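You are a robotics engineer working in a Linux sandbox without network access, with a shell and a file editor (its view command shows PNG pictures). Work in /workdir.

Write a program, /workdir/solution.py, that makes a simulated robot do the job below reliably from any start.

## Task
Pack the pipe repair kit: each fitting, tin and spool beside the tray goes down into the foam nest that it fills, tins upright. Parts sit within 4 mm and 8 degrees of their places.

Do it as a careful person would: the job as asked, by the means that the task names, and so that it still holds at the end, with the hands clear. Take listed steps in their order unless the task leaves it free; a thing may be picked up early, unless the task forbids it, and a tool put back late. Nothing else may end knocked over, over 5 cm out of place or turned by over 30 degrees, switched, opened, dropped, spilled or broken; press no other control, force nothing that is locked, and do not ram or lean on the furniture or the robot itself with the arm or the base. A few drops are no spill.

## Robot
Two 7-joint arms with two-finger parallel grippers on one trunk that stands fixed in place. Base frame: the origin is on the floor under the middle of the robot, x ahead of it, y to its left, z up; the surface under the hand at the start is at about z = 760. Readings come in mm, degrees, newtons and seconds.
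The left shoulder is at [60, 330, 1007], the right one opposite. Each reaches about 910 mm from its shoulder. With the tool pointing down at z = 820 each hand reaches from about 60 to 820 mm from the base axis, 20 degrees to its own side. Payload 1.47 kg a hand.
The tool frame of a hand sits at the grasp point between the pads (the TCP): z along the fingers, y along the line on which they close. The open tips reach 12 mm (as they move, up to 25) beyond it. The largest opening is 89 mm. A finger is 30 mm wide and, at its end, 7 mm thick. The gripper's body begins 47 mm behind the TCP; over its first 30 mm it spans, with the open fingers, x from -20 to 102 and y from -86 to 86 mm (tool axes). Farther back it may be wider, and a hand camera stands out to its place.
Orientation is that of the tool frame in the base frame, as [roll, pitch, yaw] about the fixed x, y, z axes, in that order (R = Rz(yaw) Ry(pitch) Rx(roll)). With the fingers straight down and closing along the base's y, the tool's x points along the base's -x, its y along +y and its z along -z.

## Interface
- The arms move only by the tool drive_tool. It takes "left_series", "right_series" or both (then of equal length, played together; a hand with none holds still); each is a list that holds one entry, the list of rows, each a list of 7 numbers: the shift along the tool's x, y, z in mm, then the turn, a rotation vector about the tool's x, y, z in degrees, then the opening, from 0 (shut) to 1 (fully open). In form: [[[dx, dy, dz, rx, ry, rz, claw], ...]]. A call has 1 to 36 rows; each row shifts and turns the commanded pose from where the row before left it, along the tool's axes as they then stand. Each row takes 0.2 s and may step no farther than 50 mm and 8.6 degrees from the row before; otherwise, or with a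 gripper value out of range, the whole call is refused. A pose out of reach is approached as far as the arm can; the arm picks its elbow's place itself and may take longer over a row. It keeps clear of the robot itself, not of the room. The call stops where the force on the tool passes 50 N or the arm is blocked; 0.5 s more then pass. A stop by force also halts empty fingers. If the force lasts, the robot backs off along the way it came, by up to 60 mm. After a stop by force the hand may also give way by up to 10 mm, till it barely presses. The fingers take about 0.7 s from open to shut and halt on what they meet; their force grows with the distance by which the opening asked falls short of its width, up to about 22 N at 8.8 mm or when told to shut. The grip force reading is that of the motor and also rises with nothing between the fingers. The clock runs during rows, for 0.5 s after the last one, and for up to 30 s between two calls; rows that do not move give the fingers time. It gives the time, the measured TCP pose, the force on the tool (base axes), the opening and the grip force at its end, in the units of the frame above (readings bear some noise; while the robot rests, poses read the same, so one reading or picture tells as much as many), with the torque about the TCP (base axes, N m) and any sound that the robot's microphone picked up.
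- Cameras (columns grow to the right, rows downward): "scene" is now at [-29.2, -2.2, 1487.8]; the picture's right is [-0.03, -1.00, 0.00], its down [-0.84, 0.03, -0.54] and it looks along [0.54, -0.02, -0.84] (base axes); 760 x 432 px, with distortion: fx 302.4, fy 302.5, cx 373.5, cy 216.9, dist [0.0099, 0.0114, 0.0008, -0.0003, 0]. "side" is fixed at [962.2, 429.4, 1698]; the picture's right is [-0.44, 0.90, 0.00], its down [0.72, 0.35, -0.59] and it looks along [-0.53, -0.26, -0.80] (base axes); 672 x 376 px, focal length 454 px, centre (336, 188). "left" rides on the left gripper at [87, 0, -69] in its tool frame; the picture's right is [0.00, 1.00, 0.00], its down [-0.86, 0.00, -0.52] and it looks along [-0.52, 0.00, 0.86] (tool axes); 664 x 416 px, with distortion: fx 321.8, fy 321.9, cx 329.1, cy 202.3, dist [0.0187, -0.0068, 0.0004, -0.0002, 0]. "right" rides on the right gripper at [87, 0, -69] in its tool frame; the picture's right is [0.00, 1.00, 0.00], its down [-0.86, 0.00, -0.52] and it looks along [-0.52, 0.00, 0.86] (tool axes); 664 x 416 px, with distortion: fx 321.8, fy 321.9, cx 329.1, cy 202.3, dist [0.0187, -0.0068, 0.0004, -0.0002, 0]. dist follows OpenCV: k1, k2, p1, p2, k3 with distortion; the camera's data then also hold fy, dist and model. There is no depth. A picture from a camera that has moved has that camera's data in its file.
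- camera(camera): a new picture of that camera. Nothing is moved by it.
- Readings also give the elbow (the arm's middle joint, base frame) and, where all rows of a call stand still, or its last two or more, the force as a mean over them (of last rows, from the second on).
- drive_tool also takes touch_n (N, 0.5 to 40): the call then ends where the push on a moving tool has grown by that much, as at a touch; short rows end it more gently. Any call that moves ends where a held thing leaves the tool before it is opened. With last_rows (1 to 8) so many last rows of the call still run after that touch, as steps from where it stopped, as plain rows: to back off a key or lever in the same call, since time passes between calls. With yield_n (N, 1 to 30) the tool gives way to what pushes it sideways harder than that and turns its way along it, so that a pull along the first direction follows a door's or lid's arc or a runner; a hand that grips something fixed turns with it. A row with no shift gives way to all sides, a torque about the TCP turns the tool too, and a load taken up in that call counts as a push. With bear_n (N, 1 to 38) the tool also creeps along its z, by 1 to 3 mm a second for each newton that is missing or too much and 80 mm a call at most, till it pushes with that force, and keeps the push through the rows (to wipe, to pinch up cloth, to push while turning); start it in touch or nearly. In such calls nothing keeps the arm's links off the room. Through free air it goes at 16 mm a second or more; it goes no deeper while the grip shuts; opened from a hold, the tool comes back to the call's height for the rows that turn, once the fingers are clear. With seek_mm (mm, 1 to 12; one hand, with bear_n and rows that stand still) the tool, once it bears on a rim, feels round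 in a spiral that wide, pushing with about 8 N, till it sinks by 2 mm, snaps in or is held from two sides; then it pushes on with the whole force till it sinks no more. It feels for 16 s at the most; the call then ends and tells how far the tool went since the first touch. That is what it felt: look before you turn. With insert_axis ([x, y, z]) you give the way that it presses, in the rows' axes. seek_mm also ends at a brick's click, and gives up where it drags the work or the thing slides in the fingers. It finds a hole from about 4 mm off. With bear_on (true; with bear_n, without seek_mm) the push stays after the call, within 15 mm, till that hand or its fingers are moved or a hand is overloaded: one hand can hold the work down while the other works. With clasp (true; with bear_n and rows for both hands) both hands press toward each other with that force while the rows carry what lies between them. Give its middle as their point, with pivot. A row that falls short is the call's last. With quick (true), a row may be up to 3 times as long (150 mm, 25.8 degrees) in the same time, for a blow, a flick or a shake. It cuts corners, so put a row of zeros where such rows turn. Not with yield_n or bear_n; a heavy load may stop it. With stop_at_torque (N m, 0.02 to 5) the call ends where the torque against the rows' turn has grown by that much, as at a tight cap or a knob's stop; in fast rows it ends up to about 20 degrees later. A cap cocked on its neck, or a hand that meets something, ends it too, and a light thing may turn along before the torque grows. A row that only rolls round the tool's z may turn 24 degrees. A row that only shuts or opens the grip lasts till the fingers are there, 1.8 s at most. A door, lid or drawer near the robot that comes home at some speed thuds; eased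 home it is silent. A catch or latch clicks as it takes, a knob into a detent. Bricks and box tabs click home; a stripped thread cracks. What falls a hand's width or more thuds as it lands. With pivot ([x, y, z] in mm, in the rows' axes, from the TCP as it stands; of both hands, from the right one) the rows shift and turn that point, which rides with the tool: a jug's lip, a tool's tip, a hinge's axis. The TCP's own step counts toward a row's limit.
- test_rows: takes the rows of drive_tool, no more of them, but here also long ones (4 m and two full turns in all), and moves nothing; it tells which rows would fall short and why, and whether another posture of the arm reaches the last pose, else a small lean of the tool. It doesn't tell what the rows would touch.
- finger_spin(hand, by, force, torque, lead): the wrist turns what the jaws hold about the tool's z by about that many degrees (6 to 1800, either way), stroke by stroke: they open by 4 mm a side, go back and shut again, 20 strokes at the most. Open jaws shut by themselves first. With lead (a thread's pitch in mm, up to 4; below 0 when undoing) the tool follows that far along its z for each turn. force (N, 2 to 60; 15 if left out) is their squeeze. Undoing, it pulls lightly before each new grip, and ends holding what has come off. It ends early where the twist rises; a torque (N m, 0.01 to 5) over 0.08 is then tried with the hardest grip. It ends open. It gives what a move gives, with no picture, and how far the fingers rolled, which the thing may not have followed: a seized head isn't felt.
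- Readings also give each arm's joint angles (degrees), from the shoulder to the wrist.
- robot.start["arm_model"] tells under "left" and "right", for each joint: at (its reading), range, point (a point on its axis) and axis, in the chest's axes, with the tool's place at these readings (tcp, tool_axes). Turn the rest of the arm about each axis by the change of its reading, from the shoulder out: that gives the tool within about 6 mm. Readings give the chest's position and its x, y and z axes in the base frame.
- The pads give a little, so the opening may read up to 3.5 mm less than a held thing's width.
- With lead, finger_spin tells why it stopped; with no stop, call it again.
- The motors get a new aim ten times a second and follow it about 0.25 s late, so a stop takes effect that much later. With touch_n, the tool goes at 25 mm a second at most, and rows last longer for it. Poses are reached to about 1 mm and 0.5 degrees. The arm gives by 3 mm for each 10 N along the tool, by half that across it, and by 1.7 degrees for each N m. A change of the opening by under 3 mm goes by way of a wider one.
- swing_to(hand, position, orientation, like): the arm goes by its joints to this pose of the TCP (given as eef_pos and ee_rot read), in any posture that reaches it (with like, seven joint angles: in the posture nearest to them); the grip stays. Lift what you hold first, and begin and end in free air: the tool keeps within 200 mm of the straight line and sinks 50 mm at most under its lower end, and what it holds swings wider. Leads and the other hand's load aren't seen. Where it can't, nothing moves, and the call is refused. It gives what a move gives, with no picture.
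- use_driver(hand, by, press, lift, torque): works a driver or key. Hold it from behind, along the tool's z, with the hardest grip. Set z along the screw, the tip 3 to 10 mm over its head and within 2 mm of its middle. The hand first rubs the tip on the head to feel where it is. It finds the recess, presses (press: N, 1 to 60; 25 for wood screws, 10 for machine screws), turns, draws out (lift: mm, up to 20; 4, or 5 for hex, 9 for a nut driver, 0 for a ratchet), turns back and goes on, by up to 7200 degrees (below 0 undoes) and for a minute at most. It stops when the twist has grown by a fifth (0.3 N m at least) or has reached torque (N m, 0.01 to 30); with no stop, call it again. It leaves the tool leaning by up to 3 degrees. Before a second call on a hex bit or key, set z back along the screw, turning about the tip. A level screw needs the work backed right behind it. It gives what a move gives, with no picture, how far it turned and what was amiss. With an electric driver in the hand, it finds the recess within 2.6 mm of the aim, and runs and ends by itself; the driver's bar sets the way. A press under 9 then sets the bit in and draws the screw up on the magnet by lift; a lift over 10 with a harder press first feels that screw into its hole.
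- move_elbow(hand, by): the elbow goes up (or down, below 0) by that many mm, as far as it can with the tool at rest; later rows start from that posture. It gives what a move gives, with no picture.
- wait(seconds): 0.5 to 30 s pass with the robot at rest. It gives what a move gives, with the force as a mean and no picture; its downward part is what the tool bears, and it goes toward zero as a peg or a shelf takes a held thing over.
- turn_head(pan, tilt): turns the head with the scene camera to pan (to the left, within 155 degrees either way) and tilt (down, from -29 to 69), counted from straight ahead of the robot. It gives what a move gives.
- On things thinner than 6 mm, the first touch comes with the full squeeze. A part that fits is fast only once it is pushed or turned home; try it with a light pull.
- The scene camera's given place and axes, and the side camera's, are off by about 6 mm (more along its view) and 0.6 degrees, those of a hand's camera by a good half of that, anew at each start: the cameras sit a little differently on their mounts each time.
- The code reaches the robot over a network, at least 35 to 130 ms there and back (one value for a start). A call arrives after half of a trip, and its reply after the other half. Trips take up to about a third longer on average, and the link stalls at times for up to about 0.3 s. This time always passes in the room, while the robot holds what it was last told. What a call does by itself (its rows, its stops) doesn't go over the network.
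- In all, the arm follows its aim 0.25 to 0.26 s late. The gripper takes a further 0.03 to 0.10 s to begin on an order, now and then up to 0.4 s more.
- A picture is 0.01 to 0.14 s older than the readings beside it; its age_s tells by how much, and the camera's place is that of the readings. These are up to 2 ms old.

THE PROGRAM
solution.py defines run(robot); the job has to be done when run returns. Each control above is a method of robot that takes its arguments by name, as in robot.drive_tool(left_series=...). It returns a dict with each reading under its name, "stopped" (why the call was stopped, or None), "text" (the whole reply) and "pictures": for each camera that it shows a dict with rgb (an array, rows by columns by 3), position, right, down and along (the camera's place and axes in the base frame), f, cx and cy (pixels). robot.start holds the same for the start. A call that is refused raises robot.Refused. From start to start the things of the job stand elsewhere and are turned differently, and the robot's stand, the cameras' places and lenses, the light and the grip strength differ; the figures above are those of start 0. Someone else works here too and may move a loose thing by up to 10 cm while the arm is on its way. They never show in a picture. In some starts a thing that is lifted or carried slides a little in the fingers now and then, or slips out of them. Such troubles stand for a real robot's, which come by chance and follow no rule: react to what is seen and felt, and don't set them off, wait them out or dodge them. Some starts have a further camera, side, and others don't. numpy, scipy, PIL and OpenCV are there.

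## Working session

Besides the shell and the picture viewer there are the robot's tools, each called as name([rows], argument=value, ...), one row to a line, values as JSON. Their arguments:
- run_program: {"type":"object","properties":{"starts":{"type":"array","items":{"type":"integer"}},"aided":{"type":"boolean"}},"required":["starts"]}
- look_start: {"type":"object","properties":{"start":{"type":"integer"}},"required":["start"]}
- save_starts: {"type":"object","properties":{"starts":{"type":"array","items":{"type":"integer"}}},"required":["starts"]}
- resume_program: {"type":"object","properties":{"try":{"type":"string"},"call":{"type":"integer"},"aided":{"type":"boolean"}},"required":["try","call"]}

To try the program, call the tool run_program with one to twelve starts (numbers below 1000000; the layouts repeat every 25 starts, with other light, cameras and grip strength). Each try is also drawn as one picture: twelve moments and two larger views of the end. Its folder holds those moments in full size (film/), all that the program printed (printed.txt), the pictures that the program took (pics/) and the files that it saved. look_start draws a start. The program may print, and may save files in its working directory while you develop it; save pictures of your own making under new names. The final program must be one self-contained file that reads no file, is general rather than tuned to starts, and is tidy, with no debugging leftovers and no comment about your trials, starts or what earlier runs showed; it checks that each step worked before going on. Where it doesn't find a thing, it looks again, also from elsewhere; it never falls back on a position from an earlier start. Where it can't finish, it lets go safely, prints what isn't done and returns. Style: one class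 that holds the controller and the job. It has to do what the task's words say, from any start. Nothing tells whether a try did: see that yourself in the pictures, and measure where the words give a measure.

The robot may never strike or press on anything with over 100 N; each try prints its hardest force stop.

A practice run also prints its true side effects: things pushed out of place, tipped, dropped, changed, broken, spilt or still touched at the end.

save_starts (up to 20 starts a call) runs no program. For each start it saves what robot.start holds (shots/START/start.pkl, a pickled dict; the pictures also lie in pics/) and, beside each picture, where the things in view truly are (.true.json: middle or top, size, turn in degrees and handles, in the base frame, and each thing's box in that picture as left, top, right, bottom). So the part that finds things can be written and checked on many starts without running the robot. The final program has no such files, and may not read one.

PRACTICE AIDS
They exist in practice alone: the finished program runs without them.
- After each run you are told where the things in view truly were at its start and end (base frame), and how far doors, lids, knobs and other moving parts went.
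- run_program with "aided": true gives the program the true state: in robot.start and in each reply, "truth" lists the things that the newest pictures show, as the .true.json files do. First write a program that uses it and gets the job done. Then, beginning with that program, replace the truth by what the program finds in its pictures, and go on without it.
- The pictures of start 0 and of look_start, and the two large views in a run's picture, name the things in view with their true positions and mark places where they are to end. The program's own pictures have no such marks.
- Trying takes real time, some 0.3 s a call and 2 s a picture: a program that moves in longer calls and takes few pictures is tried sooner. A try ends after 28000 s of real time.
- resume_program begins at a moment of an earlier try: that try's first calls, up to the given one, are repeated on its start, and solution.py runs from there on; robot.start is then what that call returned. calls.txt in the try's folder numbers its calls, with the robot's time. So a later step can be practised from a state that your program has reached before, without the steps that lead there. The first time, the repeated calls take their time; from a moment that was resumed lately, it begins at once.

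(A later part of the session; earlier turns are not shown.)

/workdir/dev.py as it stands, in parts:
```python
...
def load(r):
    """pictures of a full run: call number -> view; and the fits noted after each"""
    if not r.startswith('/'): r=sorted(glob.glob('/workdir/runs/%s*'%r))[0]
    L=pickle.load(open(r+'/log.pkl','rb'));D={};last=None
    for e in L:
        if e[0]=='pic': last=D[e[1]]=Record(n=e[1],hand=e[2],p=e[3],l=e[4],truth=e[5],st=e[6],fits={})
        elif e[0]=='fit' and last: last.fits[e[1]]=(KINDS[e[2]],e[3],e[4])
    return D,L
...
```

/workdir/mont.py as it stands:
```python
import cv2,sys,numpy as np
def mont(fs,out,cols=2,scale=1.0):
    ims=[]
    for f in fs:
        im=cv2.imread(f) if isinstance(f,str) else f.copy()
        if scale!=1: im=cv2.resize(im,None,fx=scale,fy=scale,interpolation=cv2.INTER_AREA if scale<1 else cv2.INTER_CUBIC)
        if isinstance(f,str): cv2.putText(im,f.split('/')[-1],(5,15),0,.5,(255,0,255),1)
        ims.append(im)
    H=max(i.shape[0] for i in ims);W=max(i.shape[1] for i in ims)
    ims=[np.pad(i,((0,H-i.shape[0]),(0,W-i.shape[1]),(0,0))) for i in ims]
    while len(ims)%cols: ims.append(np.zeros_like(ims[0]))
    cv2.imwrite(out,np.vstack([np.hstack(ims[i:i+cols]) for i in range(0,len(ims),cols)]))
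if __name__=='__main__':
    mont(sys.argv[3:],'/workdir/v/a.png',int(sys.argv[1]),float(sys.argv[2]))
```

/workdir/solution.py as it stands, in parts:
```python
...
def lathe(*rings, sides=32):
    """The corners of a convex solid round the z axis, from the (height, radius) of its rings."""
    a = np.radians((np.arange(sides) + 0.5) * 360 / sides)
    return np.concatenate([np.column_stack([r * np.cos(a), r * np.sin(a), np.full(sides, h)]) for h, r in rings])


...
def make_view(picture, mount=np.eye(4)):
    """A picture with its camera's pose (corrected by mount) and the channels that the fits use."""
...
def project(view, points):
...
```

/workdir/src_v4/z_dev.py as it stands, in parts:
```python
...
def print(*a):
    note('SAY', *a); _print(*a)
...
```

run_program(starts=[112,113,114,115,116,117,118,119,120,121,122,124])

```text
start 112: the program ran to its end; ended at 579 s after 304 calls; force stops 0; side effects: none; picture: runs/018_start112/film.png
truly, at the start (base frame, mm): cement tin middle [613.0, -283.0, 796.0], turned 158.0 degrees; primer tin middle [612.0, 482.0, 792.0], turned -37.0 degrees; slip coupling middle [642.0, 147.0, 787.0], turned -80.0 degrees; slip coupling middle [501.0, -325.0, 787.0], turned -4.0 degrees; slip coupling middle [666.0, 20.0, 787.0], turned 150.0 degrees; thread tape spool middle [523.0, 416.0, 771.0], turned 18.0 degrees; thread tape spool middle [391.0, -295.0, 771.0], turned 83.0 degrees; slip cross middle [495.0, -227.0, 777.0], turned -64.0 degrees; slip tee middle [674.0, 281.0, 777.0], turned -101.0 degrees; slip tee middle [296.0, -306.0, 777.0], turned 149.0 degrees; red-handled valve middle [323.0, -179.0, 790.0], turned 174.0 degrees; slip elbow middle [434.0, 339.0, 777.0], turned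 93.0 degrees; slip elbow middle [274.0, 384.0, 777.0], turned -152.0 degrees; brass hex plug middle [355.0, 373.0, 775.0], turned 132.0 degrees; brass hex plug middle [623.0, 412.0, 775.0], turned 149.0 degrees; pipe end cap middle [296.0, 88.0, 773.0], turned -67.0 degrees
truly, at the end (base frame, mm): cement tin middle [562.0, 233.0, 804.0], turned -154.0 degrees; primer tin middle [560.0, 165.0, 800.0], turned -66.0 degrees; slip coupling middle [562.0, 107.0, 795.0], turned -91.0 degrees; slip coupling middle [562.0, 51.0, 795.0], turned 41.0 degrees; slip coupling middle [562.0, -6.0, 795.0], turned 150.0 degrees; thread tape spool middle [560.0, -84.0, 779.0], turned -38.0 degrees; thread tape spool middle [482.0, -85.0, 779.0], turned 111.0 degrees; slip cross middle [476.0, 222.0, 785.0], turned 0.0 degrees; slip tee middle [479.0, 121.0, 785.0], turned 90.0 degrees; slip tee middle [479.0, 22.0, 785.0], turned -90.0 degrees; red-handled valve middle [386.0, 213.0, 798.0], turned -90.0 degrees; slip elbow middle [385.0, 39.0, 785.0], turned 0.0 degrees; slip elbow middle [385.0, 118.0, 785.0], turned -90.0 degrees; brass hex plug middle [424.0, -30.0, 783.0], turned 85.0 degrees; brass hex plug middle [371.0, -26.0, 783.0], turned 90.0 degrees; pipe end cap middle [391.0, -110.0, 781.0], turned -98.0 degrees
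the primer tin is not where it was seen
all parts are in their nests

start 113: the program ran to its end; ended at 536 s after 289 calls; force stops 0; side effects: none; picture: runs/018_start113/film.png
truly, at the start (base frame, mm): cement tin middle [548.0, -394.0, 796.0], turned -68.0 degrees; primer tin middle [644.0, 446.0, 792.0], turned -101.0 degrees; slip coupling middle [559.0, 327.0, 787.0], turned 3.0 degrees; slip coupling middle [573.0, -289.0, 787.0], turned 15.0 degrees; slip coupling middle [665.0, -6.0, 787.0], turned 54.0 degrees; thread tape spool middle [491.0, 456.0, 771.0], turned 11.0 degrees; thread tape spool middle [475.0, -240.0, 771.0], turned -141.0 degrees; slip cross middle [344.0, -361.0, 777.0], turned 62.0 degrees; slip tee middle [384.0, 350.0, 777.0], turned 67.0 degrees; slip tee middle [288.0, -221.0, 777.0], turned -156.0 degrees; red-handled valve middle [582.0, -212.0, 790.0], turned 32.0 degrees; slip elbow middle [371.0, 472.0, 777.0], turned 169.0 degrees; slip elbow middle [279.0, 150.0, 777.0], turned -100.0 degrees; brass hex plug middle [619.0, 359.0, 775.0], turned 77.0 degrees; brass hex plug middle [669.0, 157.0, 775.0], turned -6.0 degrees; pipe end cap middle [295.0, 305.0, 773.0], turned 173.0 degrees
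truly, at the end (base frame, mm): cement tin middle [561.0, 232.0, 804.0], turned -6.0 degrees; primer tin middle [562.0, 167.0, 800.0], turned -118.0 degrees; slip coupling middle [562.0, 107.0, 795.0], turned -15.0 degrees; slip coupling middle [562.0, 51.0, 795.0], turned 54.0 degrees; slip coupling middle [562.0, -4.0, 795.0], turned 62.0 degrees; thread tape spool middle [559.0, -84.0, 779.0], turned -59.0 degrees; thread tape spool middle [482.0, -86.0, 779.0], turned -113.0 degrees; slip cross middle [477.0, 222.0, 785.0], turned 89.0 degrees; slip tee middle [479.0, 123.0, 785.0], turned 90.0 degrees; slip tee middle [479.0, 22.0, 785.0], turned -90.0 degrees; red-handled valve middle [387.0, 213.0, 798.0], turned 90.0 degrees; slip elbow middle [384.0, 39.0, 785.0], turned 0.0 degrees; slip elbow middle [385.0, 119.0, 785.0], turned -90.0 degrees; brass hex plug middle [371.0, -27.0, 783.0], turned 30.0 degrees; brass hex plug middle [424.0, -30.0, 783.0], turned -33.0 degrees; pipe end cap middle [392.0, -111.0, 781.0], turned 133.0 degrees
all parts are in their nests

start 114: the program ran to its end; ended at 606 s after 311 calls; force stops 0; side effects: none; picture: runs/018_start114/film.png
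truly, at the start (base frame, mm): cement tin middle [668.0, -407.0, 796.0], turned 30.0 degrees; primer tin middle [535.0, 315.0, 792.0], turned -72.0 degrees; slip coupling middle [456.0, 275.0, 787.0], turned -60.0 degrees; slip coupling middle [660.0, 6.0, 787.0], turned -42.0 degrees; slip coupling middle [637.0, -230.0, 787.0], turned 3.0 degrees; thread tape spool middle [448.0, 392.0, 771.0], turned 45.0 degrees; thread tape spool middle [436.0, -403.0, 771.0], turned -100.0 degrees; slip cross middle [495.0, -282.0, 777.0], turned -94.0 degrees; slip tee middle [275.0, 99.0, 777.0], turned -65.0 degrees; slip tee middle [331.0, -474.0, 777.0], turned -176.0 degrees; red-handled valve middle [260.0, -109.0, 790.0], turned -60.0 degrees; slip elbow middle [658.0, 157.0, 777.0], turned 93.0 degrees; slip elbow middle [266.0, 387.0, 777.0], turned 38.0 degrees; brass hex plug middle [350.0, 299.0, 775.0], turned 85.0 degrees; brass hex plug middle [276.0, 206.0, 775.0], turned 33.0 degrees; pipe end cap middle [347.0, 364.0, 773.0], turned 35.0 degrees
truly, at the end (base frame, mm): cement tin middle [561.0, 183.0, 804.0], turned 107.0 degrees; primer tin middle [562.0, 116.0, 800.0], turned -92.0 degrees; slip coupling middle [561.0, 1.0, 795.0], turned -96.0 degrees; slip coupling middle [562.0, 57.0, 795.0], turned -31.0 degrees; slip coupling middle [561.0, -56.0, 795.0], turned 13.0 degrees; thread tape spool middle [560.0, -135.0, 779.0], turned -9.0 degrees; thread tape spool middle [482.0, -135.0, 779.0], turned -60.0 degrees; slip cross middle [477.0, 173.0, 785.0], turned 0.0 degrees; slip tee middle [477.0, -29.0, 785.0], turned -90.0 degrees; slip tee middle [480.0, 72.0, 785.0], turned 90.0 degrees; red-handled valve middle [387.0, 163.0, 798.0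], turned -90.0 degrees; slip elbow middle [385.0, -13.0, 785.0], turned 0.0 degrees; slip elbow middle [384.0, 69.0, 785.0], turned -90.0 degrees; brass hex plug middle [423.0, -79.0, 783.0], turned 28.0 degrees; brass hex plug middle [370.0, -78.0, 783.0], turned 26.0 degrees; pipe end cap middle [418.0, -127.0, 781.0], turned -17.0 degrees
all parts are in their nests

start 115: the program ran to its end; ended at 597 s after 310 calls; force stops 0; side effects: none; picture: runs/018_start115/film.png
truly, at the start (base frame, mm): cement tin middle [590.0, -281.0, 796.0], turned 52.0 degrees; primer tin middle [648.0, 446.0, 792.0], turned 137.0 degrees; slip coupling middle [644.0, 79.0, 787.0], turned -22.0 degrees; slip coupling middle [654.0, -54.0, 787.0], turned 38.0 degrees; slip coupling middle [298.0, -316.0, 787.0], turned 166.0 degrees; thread tape spool middle [566.0, 444.0, 771.0], turned 13.0 degrees; thread tape spool middle [462.0, -305.0, 771.0], turned 178.0 degrees; slip cross middle [491.0, -210.0, 777.0], turned -78.0 degrees; slip tee middle [364.0, 336.0, 777.0], turned -152.0 degrees; slip tee middle [388.0, -209.0, 777.0], turned -169.0 degrees; red-handled valve middle [564.0, -383.0, 790.0], turned -144.0 degrees; slip elbow middle [654.0, 194.0, 777.0], turned 65.0 degrees; slip elbow middle [391.0, 461.0, 777.0], turned -101.0 degrees; brass hex plug middle [277.0, -41.0, 775.0], turned 59.0 degrees; brass hex plug middle [487.0, 363.0, 775.0], turned -14.0 degrees; pipe end cap middle [276.0, 17.0, 773.0], turned 138.0 degrees
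truly, at the end (base frame, mm): cement tin middle [562.0, 234.0, 804.0], turned 109.0 degrees; primer tin middle [563.0, 165.0, 800.0], turned 107.0 degrees; slip coupling middle [562.0, 51.0, 795.0], turned -34.0 degrees; slip coupling middle [562.0, 108.0, 795.0], turned 59.0 degrees; slip coupling middle [561.0, -4.0, 795.0], turned -151.0 degrees; thread tape spool middle [482.0, -85.0, 779.0], turned -49.0 degrees; thread tape spool middle [560.0, -86.0, 779.0], turned -156.0 degrees; slip cross middle [478.0, 222.0, 785.0], turned 0.0 degrees; slip tee middle [479.0, 121.0, 785.0], turned 90.0 degrees; slip tee middle [479.0, 23.0, 785.0], turned -90.0 degrees; red-handled valve middle [387.0, 213.0, 798.0], turned -90.0 degrees; slip elbow middle [385.0, 39.0, 785.0], turned -1.0 degrees; slip elbow middle [382.0, 118.0, 785.0], turned -90.0 degrees; brass hex plug middle [371.0, -27.0, 783.0], turned 30.0 degrees; brass hex plug middle [424.0, -31.0, 783.0], turned -90.0 degrees; pipe end cap middle [367.0, -73.0, 781.0], turned 126.0 degrees
the fingers met something beside the spool
all parts are in their nests

start 116: the program ran to its end; ended at 583 s after 308 calls; force stops 0; side effects: none; picture: runs/018_start116/film.png
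truly, at the start (base frame, mm): cement tin middle [583.0, -437.0, 796.0], turned 155.0 degrees; primer tin middle [634.0, 368.0, 792.0], turned -113.0 degrees; slip coupling middle [549.0, 265.0, 787.0], turned -119.0 degrees; slip coupling middle [669.0, -141.0, 787.0], turned 153.0 degrees; slip coupling middle [647.0, 25.0, 787.0], turned -4.0 degrees; thread tape spool middle [385.0, 349.0, 771.0], turned -81.0 degrees; thread tape spool middle [407.0, -526.0, 771.0], turned 25.0 degrees; slip cross middle [540.0, -323.0, 777.0], turned -68.0 degrees; slip tee middle [288.0, 249.0, 777.0], turned 175.0 degrees; slip tee middle [374.0, -311.0, 777.0], turned -29.0 degrees; red-handled valve middle [269.0, -224.0, 790.0], turned 127.0 degrees; slip elbow middle [465.0, 257.0, 777.0], turned -6.0 degrees; slip elbow middle [393.0, 233.0, 777.0], turned 90.0 degrees; brass hex plug middle [281.0, 108.0, 775.0], turned -63.0 degrees; brass hex plug middle [271.0, 369.0, 775.0], turned -106.0 degrees; pipe end cap middle [277.0, 40.0, 773.0], turned -21.0 degrees
truly, at the end (base frame, mm): cement tin middle [561.0, 134.0, 804.0], turned -143.0 degrees; primer tin middle [562.0, 66.0, 800.0], turned -143.0 degrees; slip coupling middle [562.0, -49.0, 795.0], turned -142.0 degrees; slip coupling middle [562.0, -105.0, 795.0], turned 160.0 degrees; slip coupling middle [562.0, 7.0, 795.0], turned 2.0 degrees; thread tape spool middle [560.0, -185.0, 779.0], turned -132.0 degrees; thread tape spool middle [482.0, -186.0, 779.0], turned 77.0 degrees; slip cross middle [477.0, 121.0, 785.0], turned 1.0 degrees; slip tee middle [479.0, 23.0, 785.0], turned 90.0 degrees; slip tee middle [478.0, -79.0, 785.0], turned -90.0 degrees; red-handled valve middle [387.0, 113.0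, 798.0], turned 90.0 degrees; slip elbow middle [385.0, 18.0, 785.0], turned -90.0 degrees; slip elbow middle [384.0, -61.0, 785.0], turned 0.0 degrees; brass hex plug middle [369.0, -127.0, 783.0], turned -88.0 degrees; brass hex plug middle [424.0, -130.0, 783.0], turned -150.0 degrees; pipe end cap middle [419.0, -178.0, 781.0], turned -54.0 degrees
the fingers did not close on the cap
all parts are in their nests

start 117: the program ran to its end; ended at 555 s after 294 calls; force stops 0; side effects: none; picture: runs/018_start117/film.png
truly, at the start (base frame, mm): cement tin middle [647.0, -249.0, 796.0], turned 121.0 degrees; primer tin middle [649.0, 466.0, 792.0], turned -61.0 degrees; slip coupling middle [644.0, 292.0, 787.0], turned 17.0 degrees; slip coupling middle [670.0, -156.0, 787.0], turned 46.0 degrees; slip coupling middle [569.0, -148.0, 787.0], turned 40.0 degrees; thread tape spool middle [528.0, 494.0, 771.0], turned -91.0 degrees; thread tape spool middle [280.0, -175.0, 771.0], turned 21.0 degrees; slip cross middle [485.0, -188.0, 777.0], turned -93.0 degrees; slip tee middle [392.0, 402.0, 777.0], turned -61.0 degrees; slip tee middle [454.0, -335.0, 777.0], turned 92.0 degrees; red-handled valve middle [399.0, -179.0, 790.0], turned -81.0 degrees; slip elbow middle [553.0, 391.0, 777.0], turned 166.0 degrees; slip elbow middle [291.0, 380.0, 777.0], turned -136.0 degrees; brass hex plug middle [295.0, 525.0, 775.0], turned -149.0 degrees; brass hex plug middle [353.0, 483.0, 775.0], turned 70.0 degrees; pipe end cap middle [274.0, 176.0, 773.0], turned 112.0 degrees
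truly, at the end (base frame, mm): cement tin middle [561.0, 282.0, 804.0], turned 155.0 degrees; primer tin middle [562.0, 215.0, 800.0], turned -82.0 degrees; slip coupling middle [562.0, 157.0, 795.0], turned -1.0 degrees; slip coupling middle [562.0, 102.0, 795.0], turned 71.0 degrees; slip coupling middle [562.0, 45.0, 795.0], turned 54.0 degrees; thread tape spool middle [560.0, -34.0, 779.0], turned -147.0 degrees; thread tape spool middle [481.0, -36.0, 779.0], turned 30.0 degrees; slip cross middle [476.0, 272.0, 785.0], turned 0.0 degrees; slip tee middle [479.0, 71.0, 785.0], turned -90.0 degrees; slip tee middle [479.0, 173.0, 785.0], turned 90.0 degrees; red-handled valve middle [387.0, 262.0, 798.0], turned -90.0 degrees; slip elbow middle [385.0, 88.0, 785.0], turned 0.0 degrees; slip elbow middle [385.0, 168.0, 785.0], turned -90.0 degrees; brass hex plug middle [424.0, 20.0, 783.0], turned 151.0 degrees; brass hex plug middle [371.0, 23.0, 783.0], turned -30.0 degrees; pipe end cap middle [420.0, -27.0, 781.0], turned 92.0 degrees
all parts are in their nests

start 118: the program ran to its end; ended at 582 s after 304 calls; force stops 0; side effects: none; picture: runs/018_start118/film.png
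truly, at the start (base frame, mm): cement tin middle [553.0, -388.0, 796.0], turned 139.0 degrees; primer tin middle [634.0, 386.0, 792.0], turned -78.0 degrees; slip coupling middle [307.0, 379.0, 787.0], turned -46.0 degrees; slip coupling middle [402.0, -257.0, 787.0], turned 146.0 degrees; slip coupling middle [665.0, -77.0, 787.0], turned -147.0 degrees; thread tape spool middle [503.0, 501.0, 771.0], turned -147.0 degrees; thread tape spool middle [304.0, -228.0, 771.0], turned -86.0 degrees; slip cross middle [594.0, -246.0, 777.0], turned -106.0 degrees; slip tee middle [394.0, 402.0, 777.0], turned -9.0 degrees; slip tee middle [488.0, -185.0, 777.0], turned 106.0 degrees; red-handled valve middle [308.0, -351.0, 790.0], turned -28.0 degrees; slip elbow middle [538.0, 397.0, 777.0], turned -7.0 degrees; slip elbow middle [278.0, 499.0, 777.0], turned 78.0 degrees; brass hex plug middle [288.0, 313.0, 775.0], turned 124.0 degrees; brass hex plug middle [399.0, 490.0, 775.0], turned 151.0 degrees; pipe end cap middle [285.0, 238.0, 773.0], turned -142.0 degrees
truly, at the end (base frame, mm): cement tin middle [561.0, 282.0, 804.0], turned -149.0 degrees; primer tin middle [561.0, 216.0, 800.0], turned -99.0 degrees; slip coupling middle [562.0, 157.0, 795.0], turned -73.0 degrees; slip coupling middle [562.0, 45.0, 795.0], turned 177.0 degrees; slip coupling middle [561.0, 100.0, 795.0], turned -130.0 degrees; thread tape spool middle [560.0, -35.0, 779.0], turned 150.0 degrees; thread tape spool middle [481.0, -35.0, 779.0], turned -71.0 degrees; slip cross middle [478.0, 271.0, 785.0], turned 0.0 degrees; slip tee middle [478.0, 72.0, 785.0], turned -91.0 degrees; slip tee middle [479.0, 173.0, 785.0], turned 90.0 degrees; red-handled valve middle [387.0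, 263.0, 798.0], turned 90.0 degrees; slip elbow middle [385.0, 168.0, 785.0], turned -90.0 degrees; slip elbow middle [385.0, 89.0, 785.0], turned 0.0 degrees; brass hex plug middle [370.0, 24.0, 783.0], turned 90.0 degrees; brass hex plug middle [424.0, 20.0, 783.0], turned 90.0 degrees; pipe end cap middle [418.0, -28.0, 781.0], turned -168.0 degrees
all parts are in their nests

start 119: the program ran to its end; ended at 570 s after 306 calls; force stops 0; side effects: none; picture: runs/018_start119/film.png
truly, at the start (base frame, mm): cement tin middle [587.0, -382.0, 796.0], turned -123.0 degrees; primer tin middle [590.0, 349.0, 792.0], turned 84.0 degrees; slip coupling middle [549.0, 421.0, 787.0], turned 29.0 degrees; slip coupling middle [470.0, -349.0, 787.0], turned 127.0 degrees; slip coupling middle [554.0, -296.0, 787.0], turned 152.0 degrees; thread tape spool middle [496.0, 330.0, 771.0], turned -92.0 degrees; thread tape spool middle [397.0, -205.0, 771.0], turned -163.0 degrees; slip cross middle [561.0, -204.0, 777.0], turned -7.0 degrees; slip tee middle [388.0, 364.0, 777.0], turned -127.0 degrees; slip tee middle [665.0, -156.0, 777.0], turned 150.0 degrees; red-handled valve middle [342.0, -328.0, 790.0], turned -85.0 degrees; slip elbow middle [296.0, 417.0, 777.0], turned 98.0 degrees; slip elbow middle [272.0, 277.0, 777.0], turned 42.0 degrees; brass hex plug middle [364.0, 458.0, 775.0], turned -78.0 degrees; brass hex plug middle [272.0, 201.0, 775.0], turned 111.0 degrees; pipe end cap middle [285.0, 19.0, 773.0], turned -171.0 degrees
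truly, at the end (base frame, mm): cement tin middle [561.0, 233.0, 804.0], turned -39.0 degrees; primer tin middle [562.0, 165.0, 800.0], turned 66.0 degrees; slip coupling middle [561.0, 108.0, 795.0], turned -18.0 degrees; slip coupling middle [562.0, 51.0, 795.0], turned 159.0 degrees; slip coupling middle [562.0, -5.0, 795.0], turned 177.0 degrees; thread tape spool middle [560.0, -84.0, 779.0], turned -128.0 degrees; thread tape spool middle [481.0, -86.0, 779.0], turned -150.0 degrees; slip cross middle [478.0, 223.0, 785.0], turned -1.0 degrees; slip tee middle [479.0, 122.0, 785.0], turned 90.0 degrees; slip tee middle [479.0, 22.0, 785.0], turned -90.0 degrees; red-handled valve middle [386.0, 212.0, 798.0], turned -90.0 degrees; slip elbow middle [384.0, 119.0, 785.0], turned -90.0 degrees; slip elbow middle [384.0, 38.0, 785.0], turned 0.0 degrees; brass hex plug middle [424.0, -30.0, 783.0], turned -151.0 degrees; brass hex plug middle [371.0, -26.0, 783.0], turned 90.0 degrees; pipe end cap middle [368.0, -74.0, 781.0], turned 164.0 degrees
the fingers did not close on the plug
all parts are in their nests

start 120: the program ran to its end; ended at 566 s after 304 calls; force stops 0; side effects: none; picture: runs/018_start120/film.png
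truly, at the start (base frame, mm): cement tin middle [666.0, -321.0, 796.0], turned -97.0 degrees; primer tin middle [665.0, 270.0, 792.0], turned -30.0 degrees; slip coupling middle [667.0, 71.0, 787.0], turned -13.0 degrees; slip coupling middle [436.0, -503.0, 787.0], turned 68.0 degrees; slip coupling middle [662.0, -133.0, 787.0], turned -77.0 degrees; thread tape spool middle [500.0, 359.0, 771.0], turned 140.0 degrees; thread tape spool middle [326.0, -455.0, 771.0], turned -178.0 degrees; slip cross middle [557.0, -327.0, 777.0], turned -74.0 degrees; slip tee middle [270.0, 81.0, 777.0], turned 12.0 degrees; slip tee middle [433.0, -337.0, 777.0], turned 15.0 degrees; red-handled valve middle [271.0, -342.0, 790.0], turned -29.0 degrees; slip elbow middle [405.0, 239.0, 777.0], turned 177.0 degrees; slip elbow middle [342.0, 342.0, 777.0], turned 44.0 degrees; brass hex plug middle [265.0, 374.0, 775.0], turned -116.0 degrees; brass hex plug middle [501.0, 266.0, 775.0], turned -78.0 degrees; pipe end cap middle [278.0, -12.0, 773.0], turned 91.0 degrees
truly, at the end (base frame, mm): cement tin middle [562.0, 133.0, 804.0], turned -64.0 degrees; primer tin middle [562.0, 67.0, 800.0], turned -43.0 degrees; slip coupling middle [562.0, 6.0, 795.0], turned -28.0 degrees; slip coupling middle [562.0, -48.0, 795.0], turned 116.0 degrees; slip coupling middle [562.0, -106.0, 795.0], turned -59.0 degrees; thread tape spool middle [559.0, -184.0, 779.0], turned 62.0 degrees; thread tape spool middle [482.0, -186.0, 779.0], turned -134.0 degrees; slip cross middle [478.0, 123.0, 785.0], turned -90.0 degrees; slip tee middle [479.0, -79.0, 785.0], turned -90.0 degrees; slip tee middle [480.0, 23.0, 785.0], turned 90.0 degrees; red-handled valve middle [386.0, 112.0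, 798.0], turned 90.0 degrees; slip elbow middle [384.0, 20.0, 785.0], turned -91.0 degrees; slip elbow middle [385.0, -61.0, 785.0], turned -1.0 degrees; brass hex plug middle [423.0, -130.0, 783.0], turned -150.0 degrees; brass hex plug middle [371.0, -127.0, 783.0], turned -149.0 degrees; pipe end cap middle [420.0, -177.0, 781.0], turned 56.0 degrees
all parts are in their nests

start 121: the program ran to its end; ended at 582 s after 306 calls; force stops 0; side effects: none; picture: runs/018_start121/film.png
truly, at the start (base frame, mm): cement tin middle [578.0, -416.0, 796.0], turned 87.0 degrees; primer tin middle [625.0, 408.0, 792.0], turned -60.0 degrees; slip coupling middle [648.0, 151.0, 787.0], turned -56.0 degrees; slip coupling middle [514.0, -494.0, 787.0], turned 138.0 degrees; slip coupling middle [523.0, -244.0, 787.0], turned 11.0 degrees; thread tape spool middle [516.0, 324.0, 771.0], turned 70.0 degrees; thread tape spool middle [457.0, -348.0, 771.0], turned -91.0 degrees; slip cross middle [393.0, -258.0, 777.0], turned 169.0 degrees; slip tee middle [421.0, 344.0, 777.0], turned 178.0 degrees; slip tee middle [392.0, -483.0, 777.0], turned -123.0 degrees; red-handled valve middle [286.0, -233.0, 790.0], turned 115.0 degrees; slip elbow middle [629.0, 276.0, 777.0], turned -11.0 degrees; slip elbow middle [254.0, 313.0, 777.0], turned 133.0 degrees; brass hex plug middle [265.0, 218.0, 775.0], turned -123.0 degrees; brass hex plug middle [328.0, 292.0, 775.0], turned -171.0 degrees; pipe end cap middle [360.0, 404.0, 773.0], turned -102.0 degrees
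truly, at the end (base frame, mm): cement tin middle [561.0, 183.0, 804.0], turned 148.0 degrees; primer tin middle [562.0, 116.0, 800.0], turned -91.0 degrees; slip coupling middle [562.0, 56.0, 795.0], turned -75.0 degrees; slip coupling middle [562.0, 1.0, 795.0], turned -180.0 degrees; slip coupling middle [562.0, -54.0, 795.0], turned 34.0 degrees; thread tape spool middle [560.0, -135.0, 779.0], turned 30.0 degrees; thread tape spool middle [482.0, -136.0, 779.0], turned -60.0 degrees; slip cross middle [477.0, 171.0, 785.0], turned 180.0 degrees; slip tee middle [479.0, 73.0, 785.0], turned 90.0 degrees; slip tee middle [479.0, -29.0, 785.0], turned -90.0 degrees; red-handled valve middle [387.0, 164.0, 798.0], turned -90.0 degrees; slip elbow middle [383.0, -11.0, 785.0], turned 0.0 degrees; slip elbow middle [385.0, 69.0, 785.0], turned -91.0 degrees; brass hex plug middle [371.0, -77.0, 783.0], turned -149.0 degrees; brass hex plug middle [424.0, -80.0, 783.0], turned 150.0 degrees; pipe end cap middle [392.0, -162.0, 781.0], turned -177.0 degrees
stopped in row 9 (left hand): the held thing left the tool; the commanded pose is now the measured one
all parts are in their nests

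start 122: the program ran to its end; ended at 581 s after 304 calls; force stops 0; side effects: none; picture: runs/018_start122/film.png
truly, at the start (base frame, mm): cement tin middle [615.0, -391.0, 796.0], turned 93.0 degrees; primer tin middle [648.0, 280.0, 792.0], turned 82.0 degrees; slip coupling middle [554.0, 303.0, 787.0], turned 113.0 degrees; slip coupling middle [663.0, -203.0, 787.0], turned -143.0 degrees; slip coupling middle [594.0, -239.0, 787.0], turned 107.0 degrees; thread tape spool middle [472.0, 380.0, 771.0], turned 6.0 degrees; thread tape spool middle [394.0, -368.0, 771.0], turned -66.0 degrees; slip cross middle [501.0, -302.0, 777.0], turned -71.0 degrees; slip tee middle [374.0, 328.0, 777.0], turned 61.0 degrees; slip tee middle [375.0, -248.0, 777.0], turned -31.0 degrees; red-handled valve middle [267.0, -248.0, 790.0], turned 106.0 degrees; slip elbow middle [654.0, 139.0, 777.0], turned 6.0 degrees; slip elbow middle [307.0, 420.0, 777.0], turned -2.0 degrees; brass hex plug middle [279.0, -5.0, 775.0], turned 88.0 degrees; brass hex plug middle [554.0, 364.0, 775.0], turned -153.0 degrees; pipe end cap middle [281.0, 180.0, 773.0], turned 148.0 degrees
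truly, at the end (base frame, mm): cement tin middle [562.0, 183.0, 804.0], turned 170.0 degrees; primer tin middle [562.0, 117.0, 800.0], turned 64.0 degrees; slip coupling middle [562.0, 56.0, 795.0], turned 59.0 degrees; slip coupling middle [561.0, -54.0, 795.0], turned -125.0 degrees; slip coupling middle [561.0, 2.0, 795.0], turned 120.0 degrees; thread tape spool middle [560.0, -135.0, 779.0], turned -43.0 degrees; thread tape spool middle [481.0, -135.0, 779.0], turned -40.0 degrees; slip cross middle [478.0, 171.0, 785.0], turned 0.0 degrees; slip tee middle [480.0, 71.0, 785.0], turned 90.0 degrees; slip tee middle [477.0, -29.0, 785.0], turned -90.0 degrees; red-handled valve middle [387.0, 163.0, 798.0], turned 90.0 degrees; slip elbow middle [384.0, -12.0, 785.0], turned 0.0 degrees; slip elbow middle [385.0, 70.0, 785.0], turned -89.0 degrees; brass hex plug middle [371.0, -77.0, 783.0], turned 91.0 degrees; brass hex plug middle [424.0, -81.0, 783.0], turned 150.0 degrees; pipe end cap middle [418.0, -128.0, 781.0], turned 114.0 degrees
the fingers did not close on the plug
all parts are in their nests

start 124: the program ran to its end; ended at 589 s after 301 calls; force stops 0; side effects: none; picture: runs/018_start124/film.png
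truly, at the start (base frame, mm): cement tin middle [529.0, -430.0, 796.0], turned -30.0 degrees; primer tin middle [662.0, 304.0, 792.0], turned 104.0 degrees; slip coupling middle [567.0, 255.0, 787.0], turned -174.0 degrees; slip coupling middle [361.0, -330.0, 787.0], turned 155.0 degrees; slip coupling middle [657.0, -252.0, 787.0], turned 7.0 degrees; thread tape spool middle [474.0, 348.0, 771.0], turned -28.0 degrees; thread tape spool middle [372.0, -408.0, 771.0], turned 32.0 degrees; slip cross middle [497.0, -318.0, 777.0], turned -102.0 degrees; slip tee middle [371.0, 293.0, 777.0], turned -27.0 degrees; slip tee middle [285.0, -283.0, 777.0], turned 82.0 degrees; red-handled valve middle [268.0, -411.0, 790.0], turned -31.0 degrees; slip elbow middle [485.0, 252.0, 777.0], turned -54.0 degrees; slip elbow middle [269.0, 292.0, 777.0], turned 92.0 degrees; brass hex plug middle [269.0, -108.0, 775.0], turned -80.0 degrees; brass hex plug middle [578.0, 324.0, 775.0], turned 4.0 degrees; pipe end cap middle [273.0, 98.0, 773.0], turned 162.0 degrees
truly, at the end (base frame, mm): cement tin middle [562.0, 133.0, 804.0], turned 17.0 degrees; primer tin middle [562.0, 66.0, 800.0], turned 74.0 degrees; slip coupling middle [561.0, -49.0, 795.0], turned 166.0 degrees; slip coupling middle [562.0, 6.0, 795.0], turned 175.0 degrees; slip coupling middle [561.0, -104.0, 795.0], turned 14.0 degrees; thread tape spool middle [560.0, -185.0, 779.0], turned -90.0 degrees; thread tape spool middle [482.0, -185.0, 779.0], turned 64.0 degrees; slip cross middle [477.0, 122.0, 785.0], turned -91.0 degrees; slip tee middle [479.0, -79.0, 785.0], turned -90.0 degrees; slip tee middle [479.0, 23.0, 785.0], turned 90.0 degrees; red-handled valve middle [387.0, 113.0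, 798.0], turned 90.0 degrees; slip elbow middle [384.0, 19.0, 785.0], turned -90.0 degrees; slip elbow middle [384.0, -62.0, 785.0], turned 0.0 degrees; brass hex plug middle [371.0, -127.0, 783.0], turned -90.0 degrees; brass hex plug middle [424.0, -130.0, 783.0], turned -30.0 degrees; pipe end cap middle [392.0, -211.0, 781.0], turned 107.0 degrees
the fingers met something beside the coupling
all parts are in their nests
```

```bash
cd /workdir; python - <<'E'
import glob,cv2,re
from mont import mont
S=[112,113,114,115,116,117,118,119,120,121,122,124]
def lab(f):
    im=cv2.imread(f)[:300,60:620].copy(); cv2.putText(im,f.split('/')[1][4:],(5,290),0,.7,(255,0,255),2); return im
mont([lab(sorted(glob.glob(f'runs/018_start{s}/pics/*.png'))[-2]) for s in S],'v/e1.png',3,1.0)
rows=[]
for s in S:
    c=[l.split() for l in open(f'runs/018_start{s}/calls.txt') if l[0].isdigit()]
    seq=''.join({'drive_tool':'d','camera':'C','swing_to':'S','turn_head':'h'}[x[3]] for x in c)
    pics=sorted(p for p in glob.glob(f'runs/018_start{s}/pics/*.png') if '/000_' not in p)
    for m in re.finditer('SCSCSC',seq):
        n=seq[:m.start()].count('C')
        if m.start()>35 and m.end()<len(seq)-3:
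            print(s,c[m.start()][1],'s', [p.split('/')[-1] for p in pics[n-2:n+3]])
            for p in (pics[n-1],pics[n],pics[n+1]):
                im=cv2.imread(p); cv2.putText(im,f'{s} '+p.split('/')[-1],(5,30),0,.9,(255,0,255),2); rows.append(im)
mont(rows,'v/e2.png',3,0.55)
E
```

```text
112 426.0 s ['254_left.png', '256_left.png', '260_left.png', '262_left.png', '264_left.png']
115 86.1 s ['036_right.png', '039_right.png', '048_right.png', '050_right.png', '053_right.png']
116 137.2 s ['071_right.png', '074_right.png', '084_right.png', '086_right.png', '088_right.png']
119 286.9 s ['178_left.png', '180_left.png', '189_left.png', '191_left.png', '193_left.png']
121 421.7 s ['252_left.png', '256_left.png', '263_left.png', '265_left.png', '267_left.png']
122 181.6 s ['104_right.png', '107_right.png', '116_right.png', '118_right.png', '120_right.png']
124 514.3 s ['293_right.png', '296_left.png', '303_left.png', '305_left.png', '307_left.png']
```

View /workdir/v/e1.png

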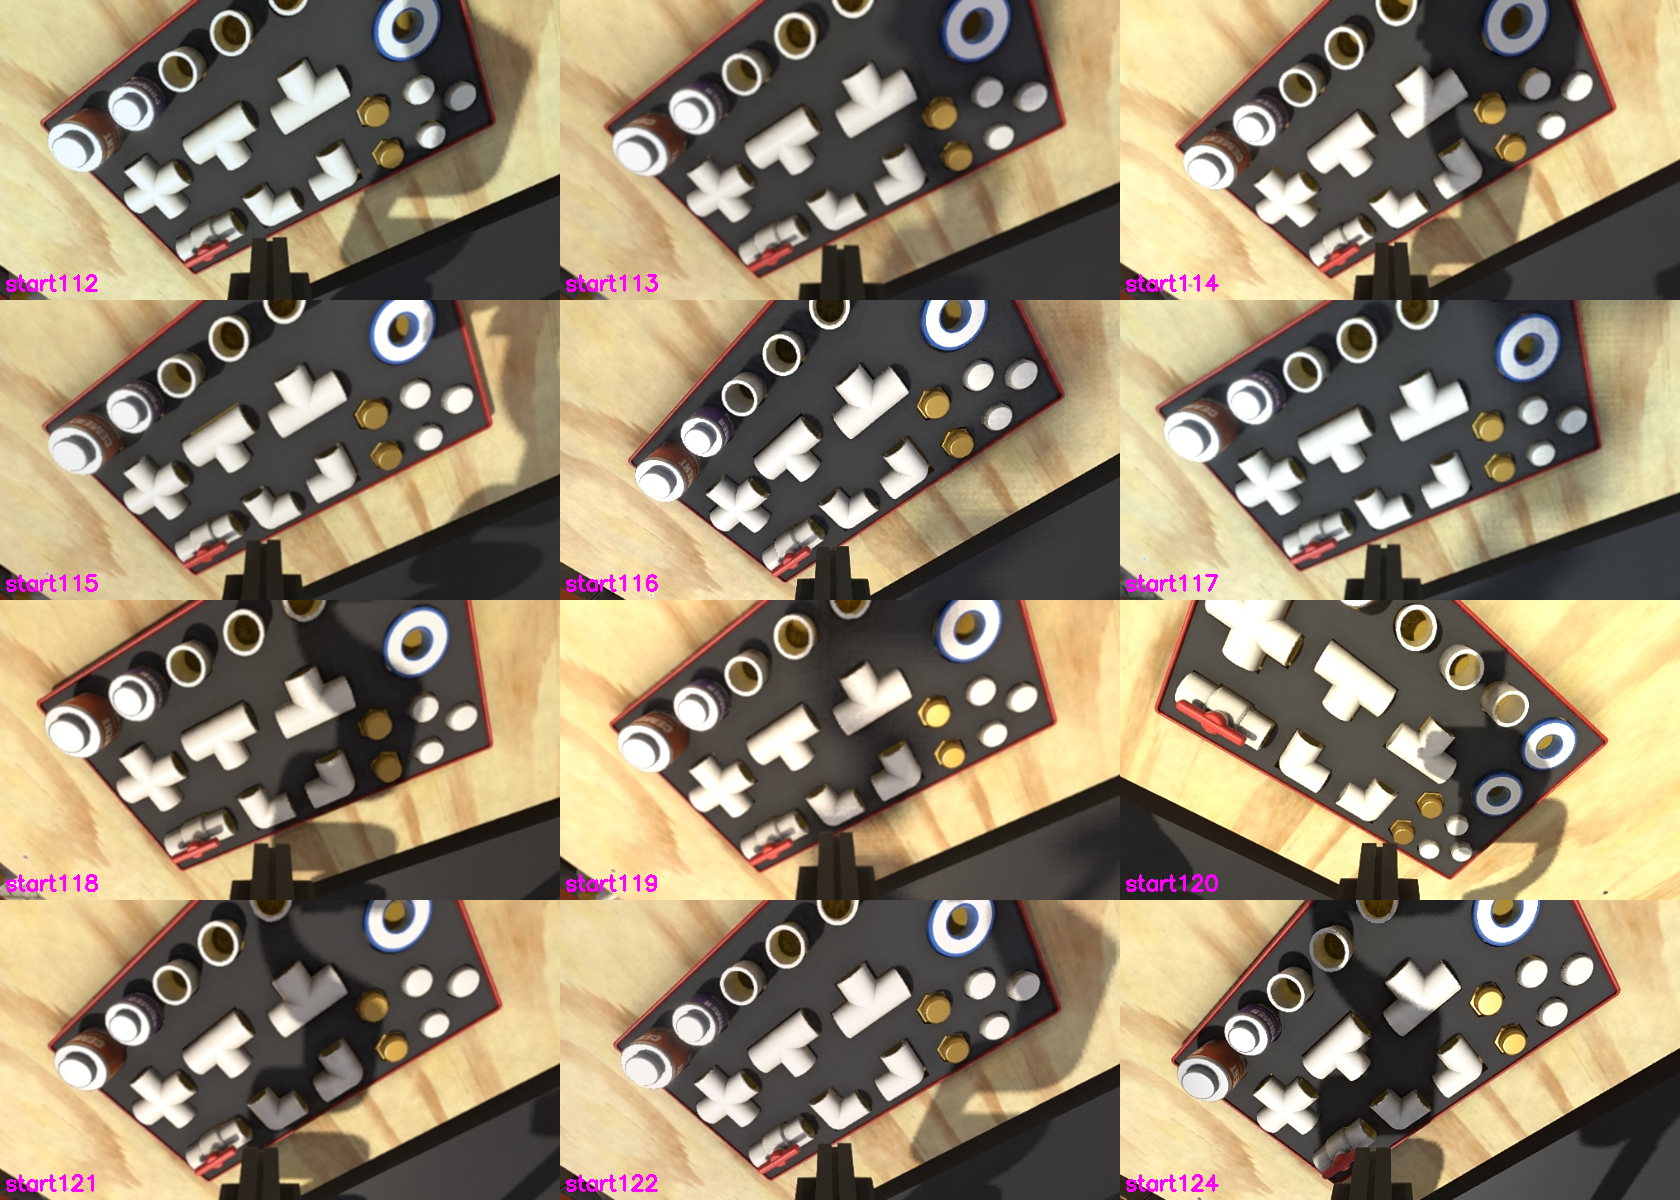

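View /workdir/v/e2.png

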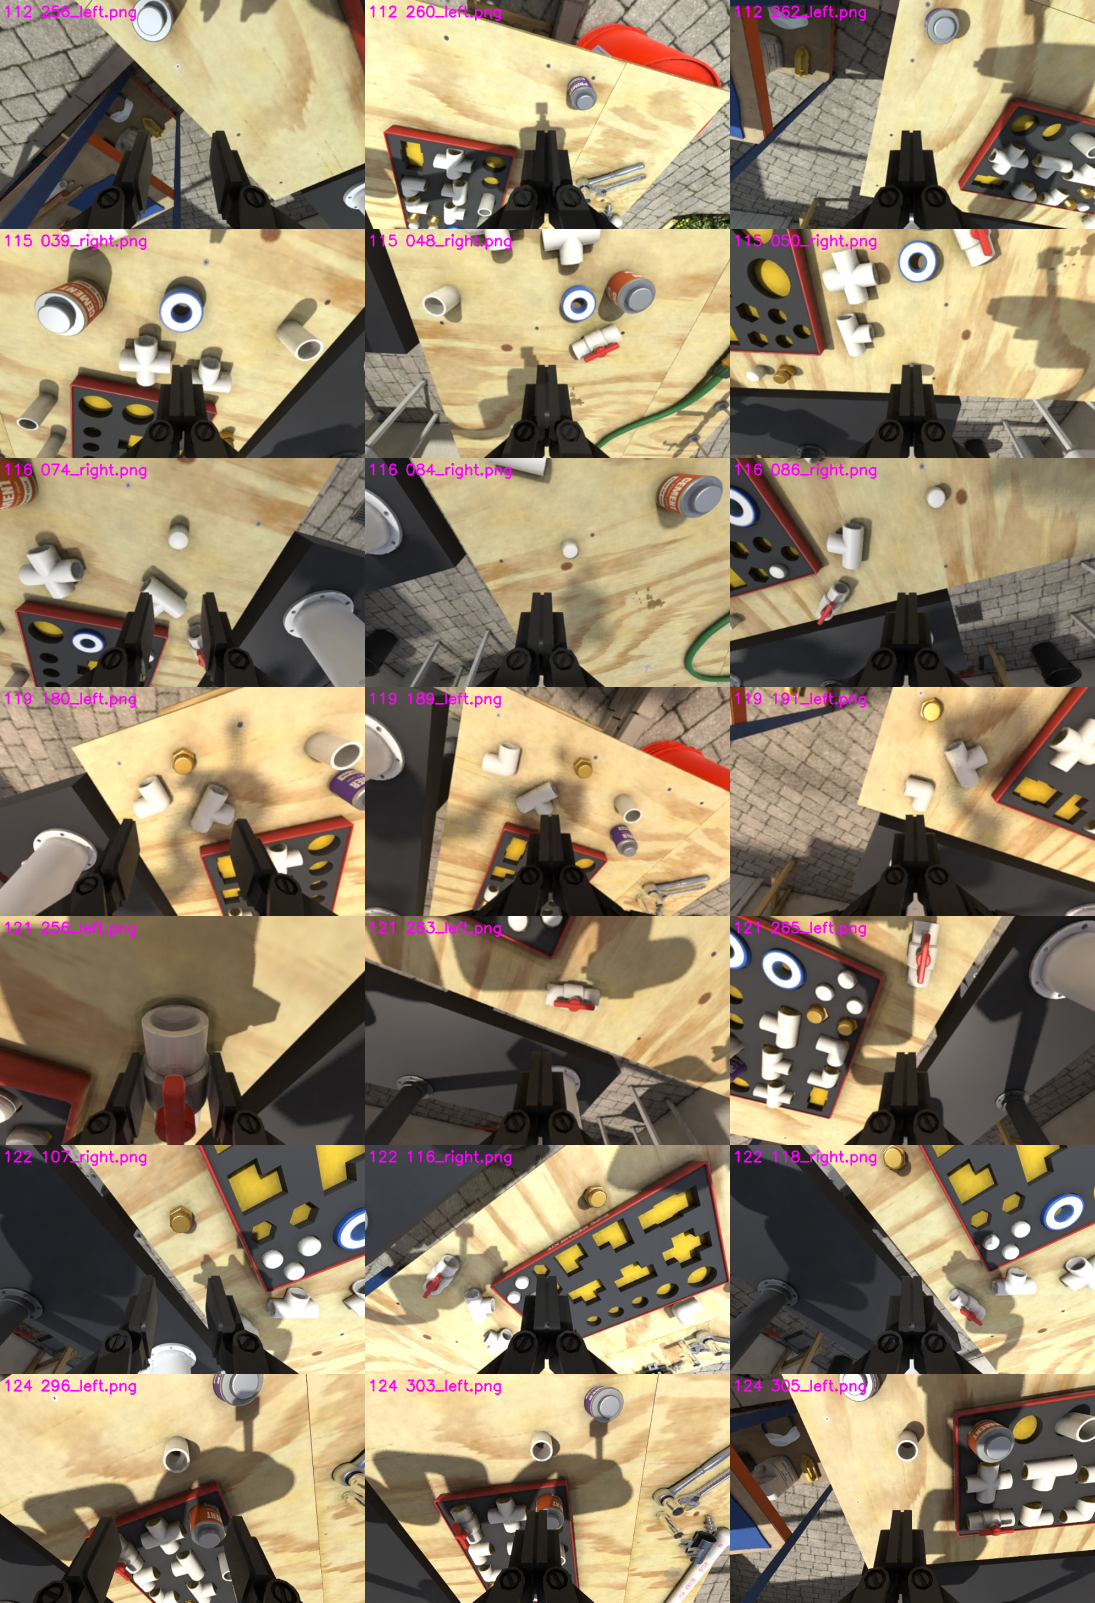

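```bash
cd /workdir; awk '$2>490 && $2<545' runs/018_start124/calls.txt; ls runs/018_start124/pics | grep png | sed -n '/^29[0-9]/,/^32[0-9]/p' | tr '\n' ' '; cat runs/018_start124/pics/296_left.json; echo; cat runs/018_start124/pics/309_left.json 2>/dev/null; echo; awk '$2>70 && $2<95' runs/018_start115/calls.txt
```

```text
248 490.3 s drive_tool
249 490.4 s camera
250 494.5 s drive_tool
251 495.6 s drive_tool
252 497.0 s drive_tool
253 497.1 s camera
254 500.8 s swing_to
255 503.3 s swing_to
256 503.4 s camera
257 505.6 s drive_tool
258 509.3 s drive_tool
259 510.2 s drive_tool
260 511.8 s drive_tool
261 513.1 s drive_tool
262 514.3 s swing_to
263 514.4 s camera
264 517.1 s swing_to
265 517.2 s camera
266 520.0 s swing_to
267 520.2 s camera
268 525.9 s swing_to
269 526.0 s camera
270 527.5 s drive_tool
271 531.0 s drive_tool
272 532.2 s drive_tool
273 532.4 s camera
274 537.4 s drive_tool
275 541.6 s drive_tool
276 541.7 s camera
293_right.png 296_left.png 303_left.png 305_left.png 307_left.png 310_left.png 314_left.png 317_left.png 321_left.png {"position": [602.3, 335.1, 1021.1], "right": [0.9098, -0.4152, 0.0005], "down": [-0.3554, -0.7781, 0.5179], "along": [-0.2147, -0.4714, -0.8555], "f": 321.8, "cx": 329.1, "cy": 202.3, "fy": 321.9, "dist": [0.0187, -0.0068, 0.0004, -0.0002, 0], "model": "radial", "age_s": 0.053}

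31 72.7 s swing_to
32 72.8 s camera
33 74.2 s drive_tool
34 78.3 s drive_tool
35 79.1 s drive_tool
36 80.7 s drive_tool
37 82.1 s drive_tool
38 86.1 s swing_to
39 86.2 s camera
40 88.9 s swing_to
41 89.0 s camera
42 91.6 s swing_to
43 91.8 s camera
```

```bash
cd /workdir; python - <<'E'
import json,cv2,numpy as np
import solution as S
from mont import mont
ims=[]
for n in ('296_left','303_left','305_left','307_left','310_left'):
    p=json.load(open(f'runs/018_start124/pics/{n}.json')); im=cv2.imread(f'runs/018_start124/pics/{n}.png'); p['rgb']=im[...,::-1]
    v=S.make_view(p)
    for z,c in ((760,(255,0,0)),(814,(0,0,255))):
        px=S.project(v,S.lathe((z,16.7))+(567,255,0))
        cv2.polylines(im,[np.int32(px*16)],True,c,1,cv2.LINE_AA,4)
    u,w=S.project(v,np.array([567,255,790.])).astype(int)
    im=np.pad(im,((100,100),(100,100),(0,0)))[w:w+200,u:u+200]
    im=cv2.resize(im,None,fx=1.6,fy=1.6,interpolation=cv2.INTER_CUBIC); cv2.putText(im,n,(5,20),0,.6,(255,0,255),2); ims.append(im)
mont(ims,'v/a.png',5,1)
E
```

```text
(no output)
```

View /workdir/v/a.png

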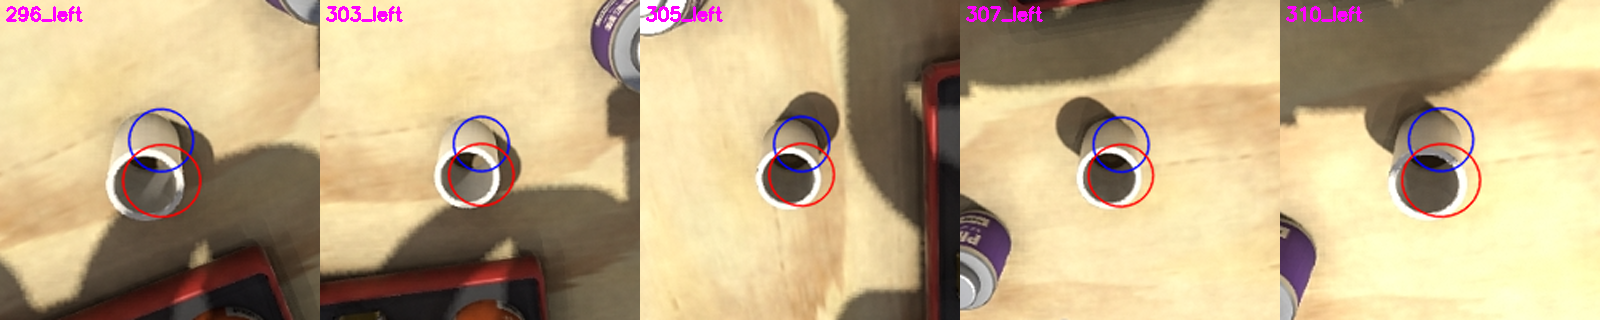

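```bash
cd /workdir; cp solution.py v/solution_final.py; md5sum solution.py; cat > solution.py <<'E'
def run(robot):
    print(robot.start.get("stopped"))
    print(robot.start["text"])
    print(robot.wait(seconds=1)["text"])
    robot.camera(camera="left")
    robot.camera(camera="scene")
E
```

```text
3d9f2ad8026b0922879ffd3b69a2f044  solution.py
```

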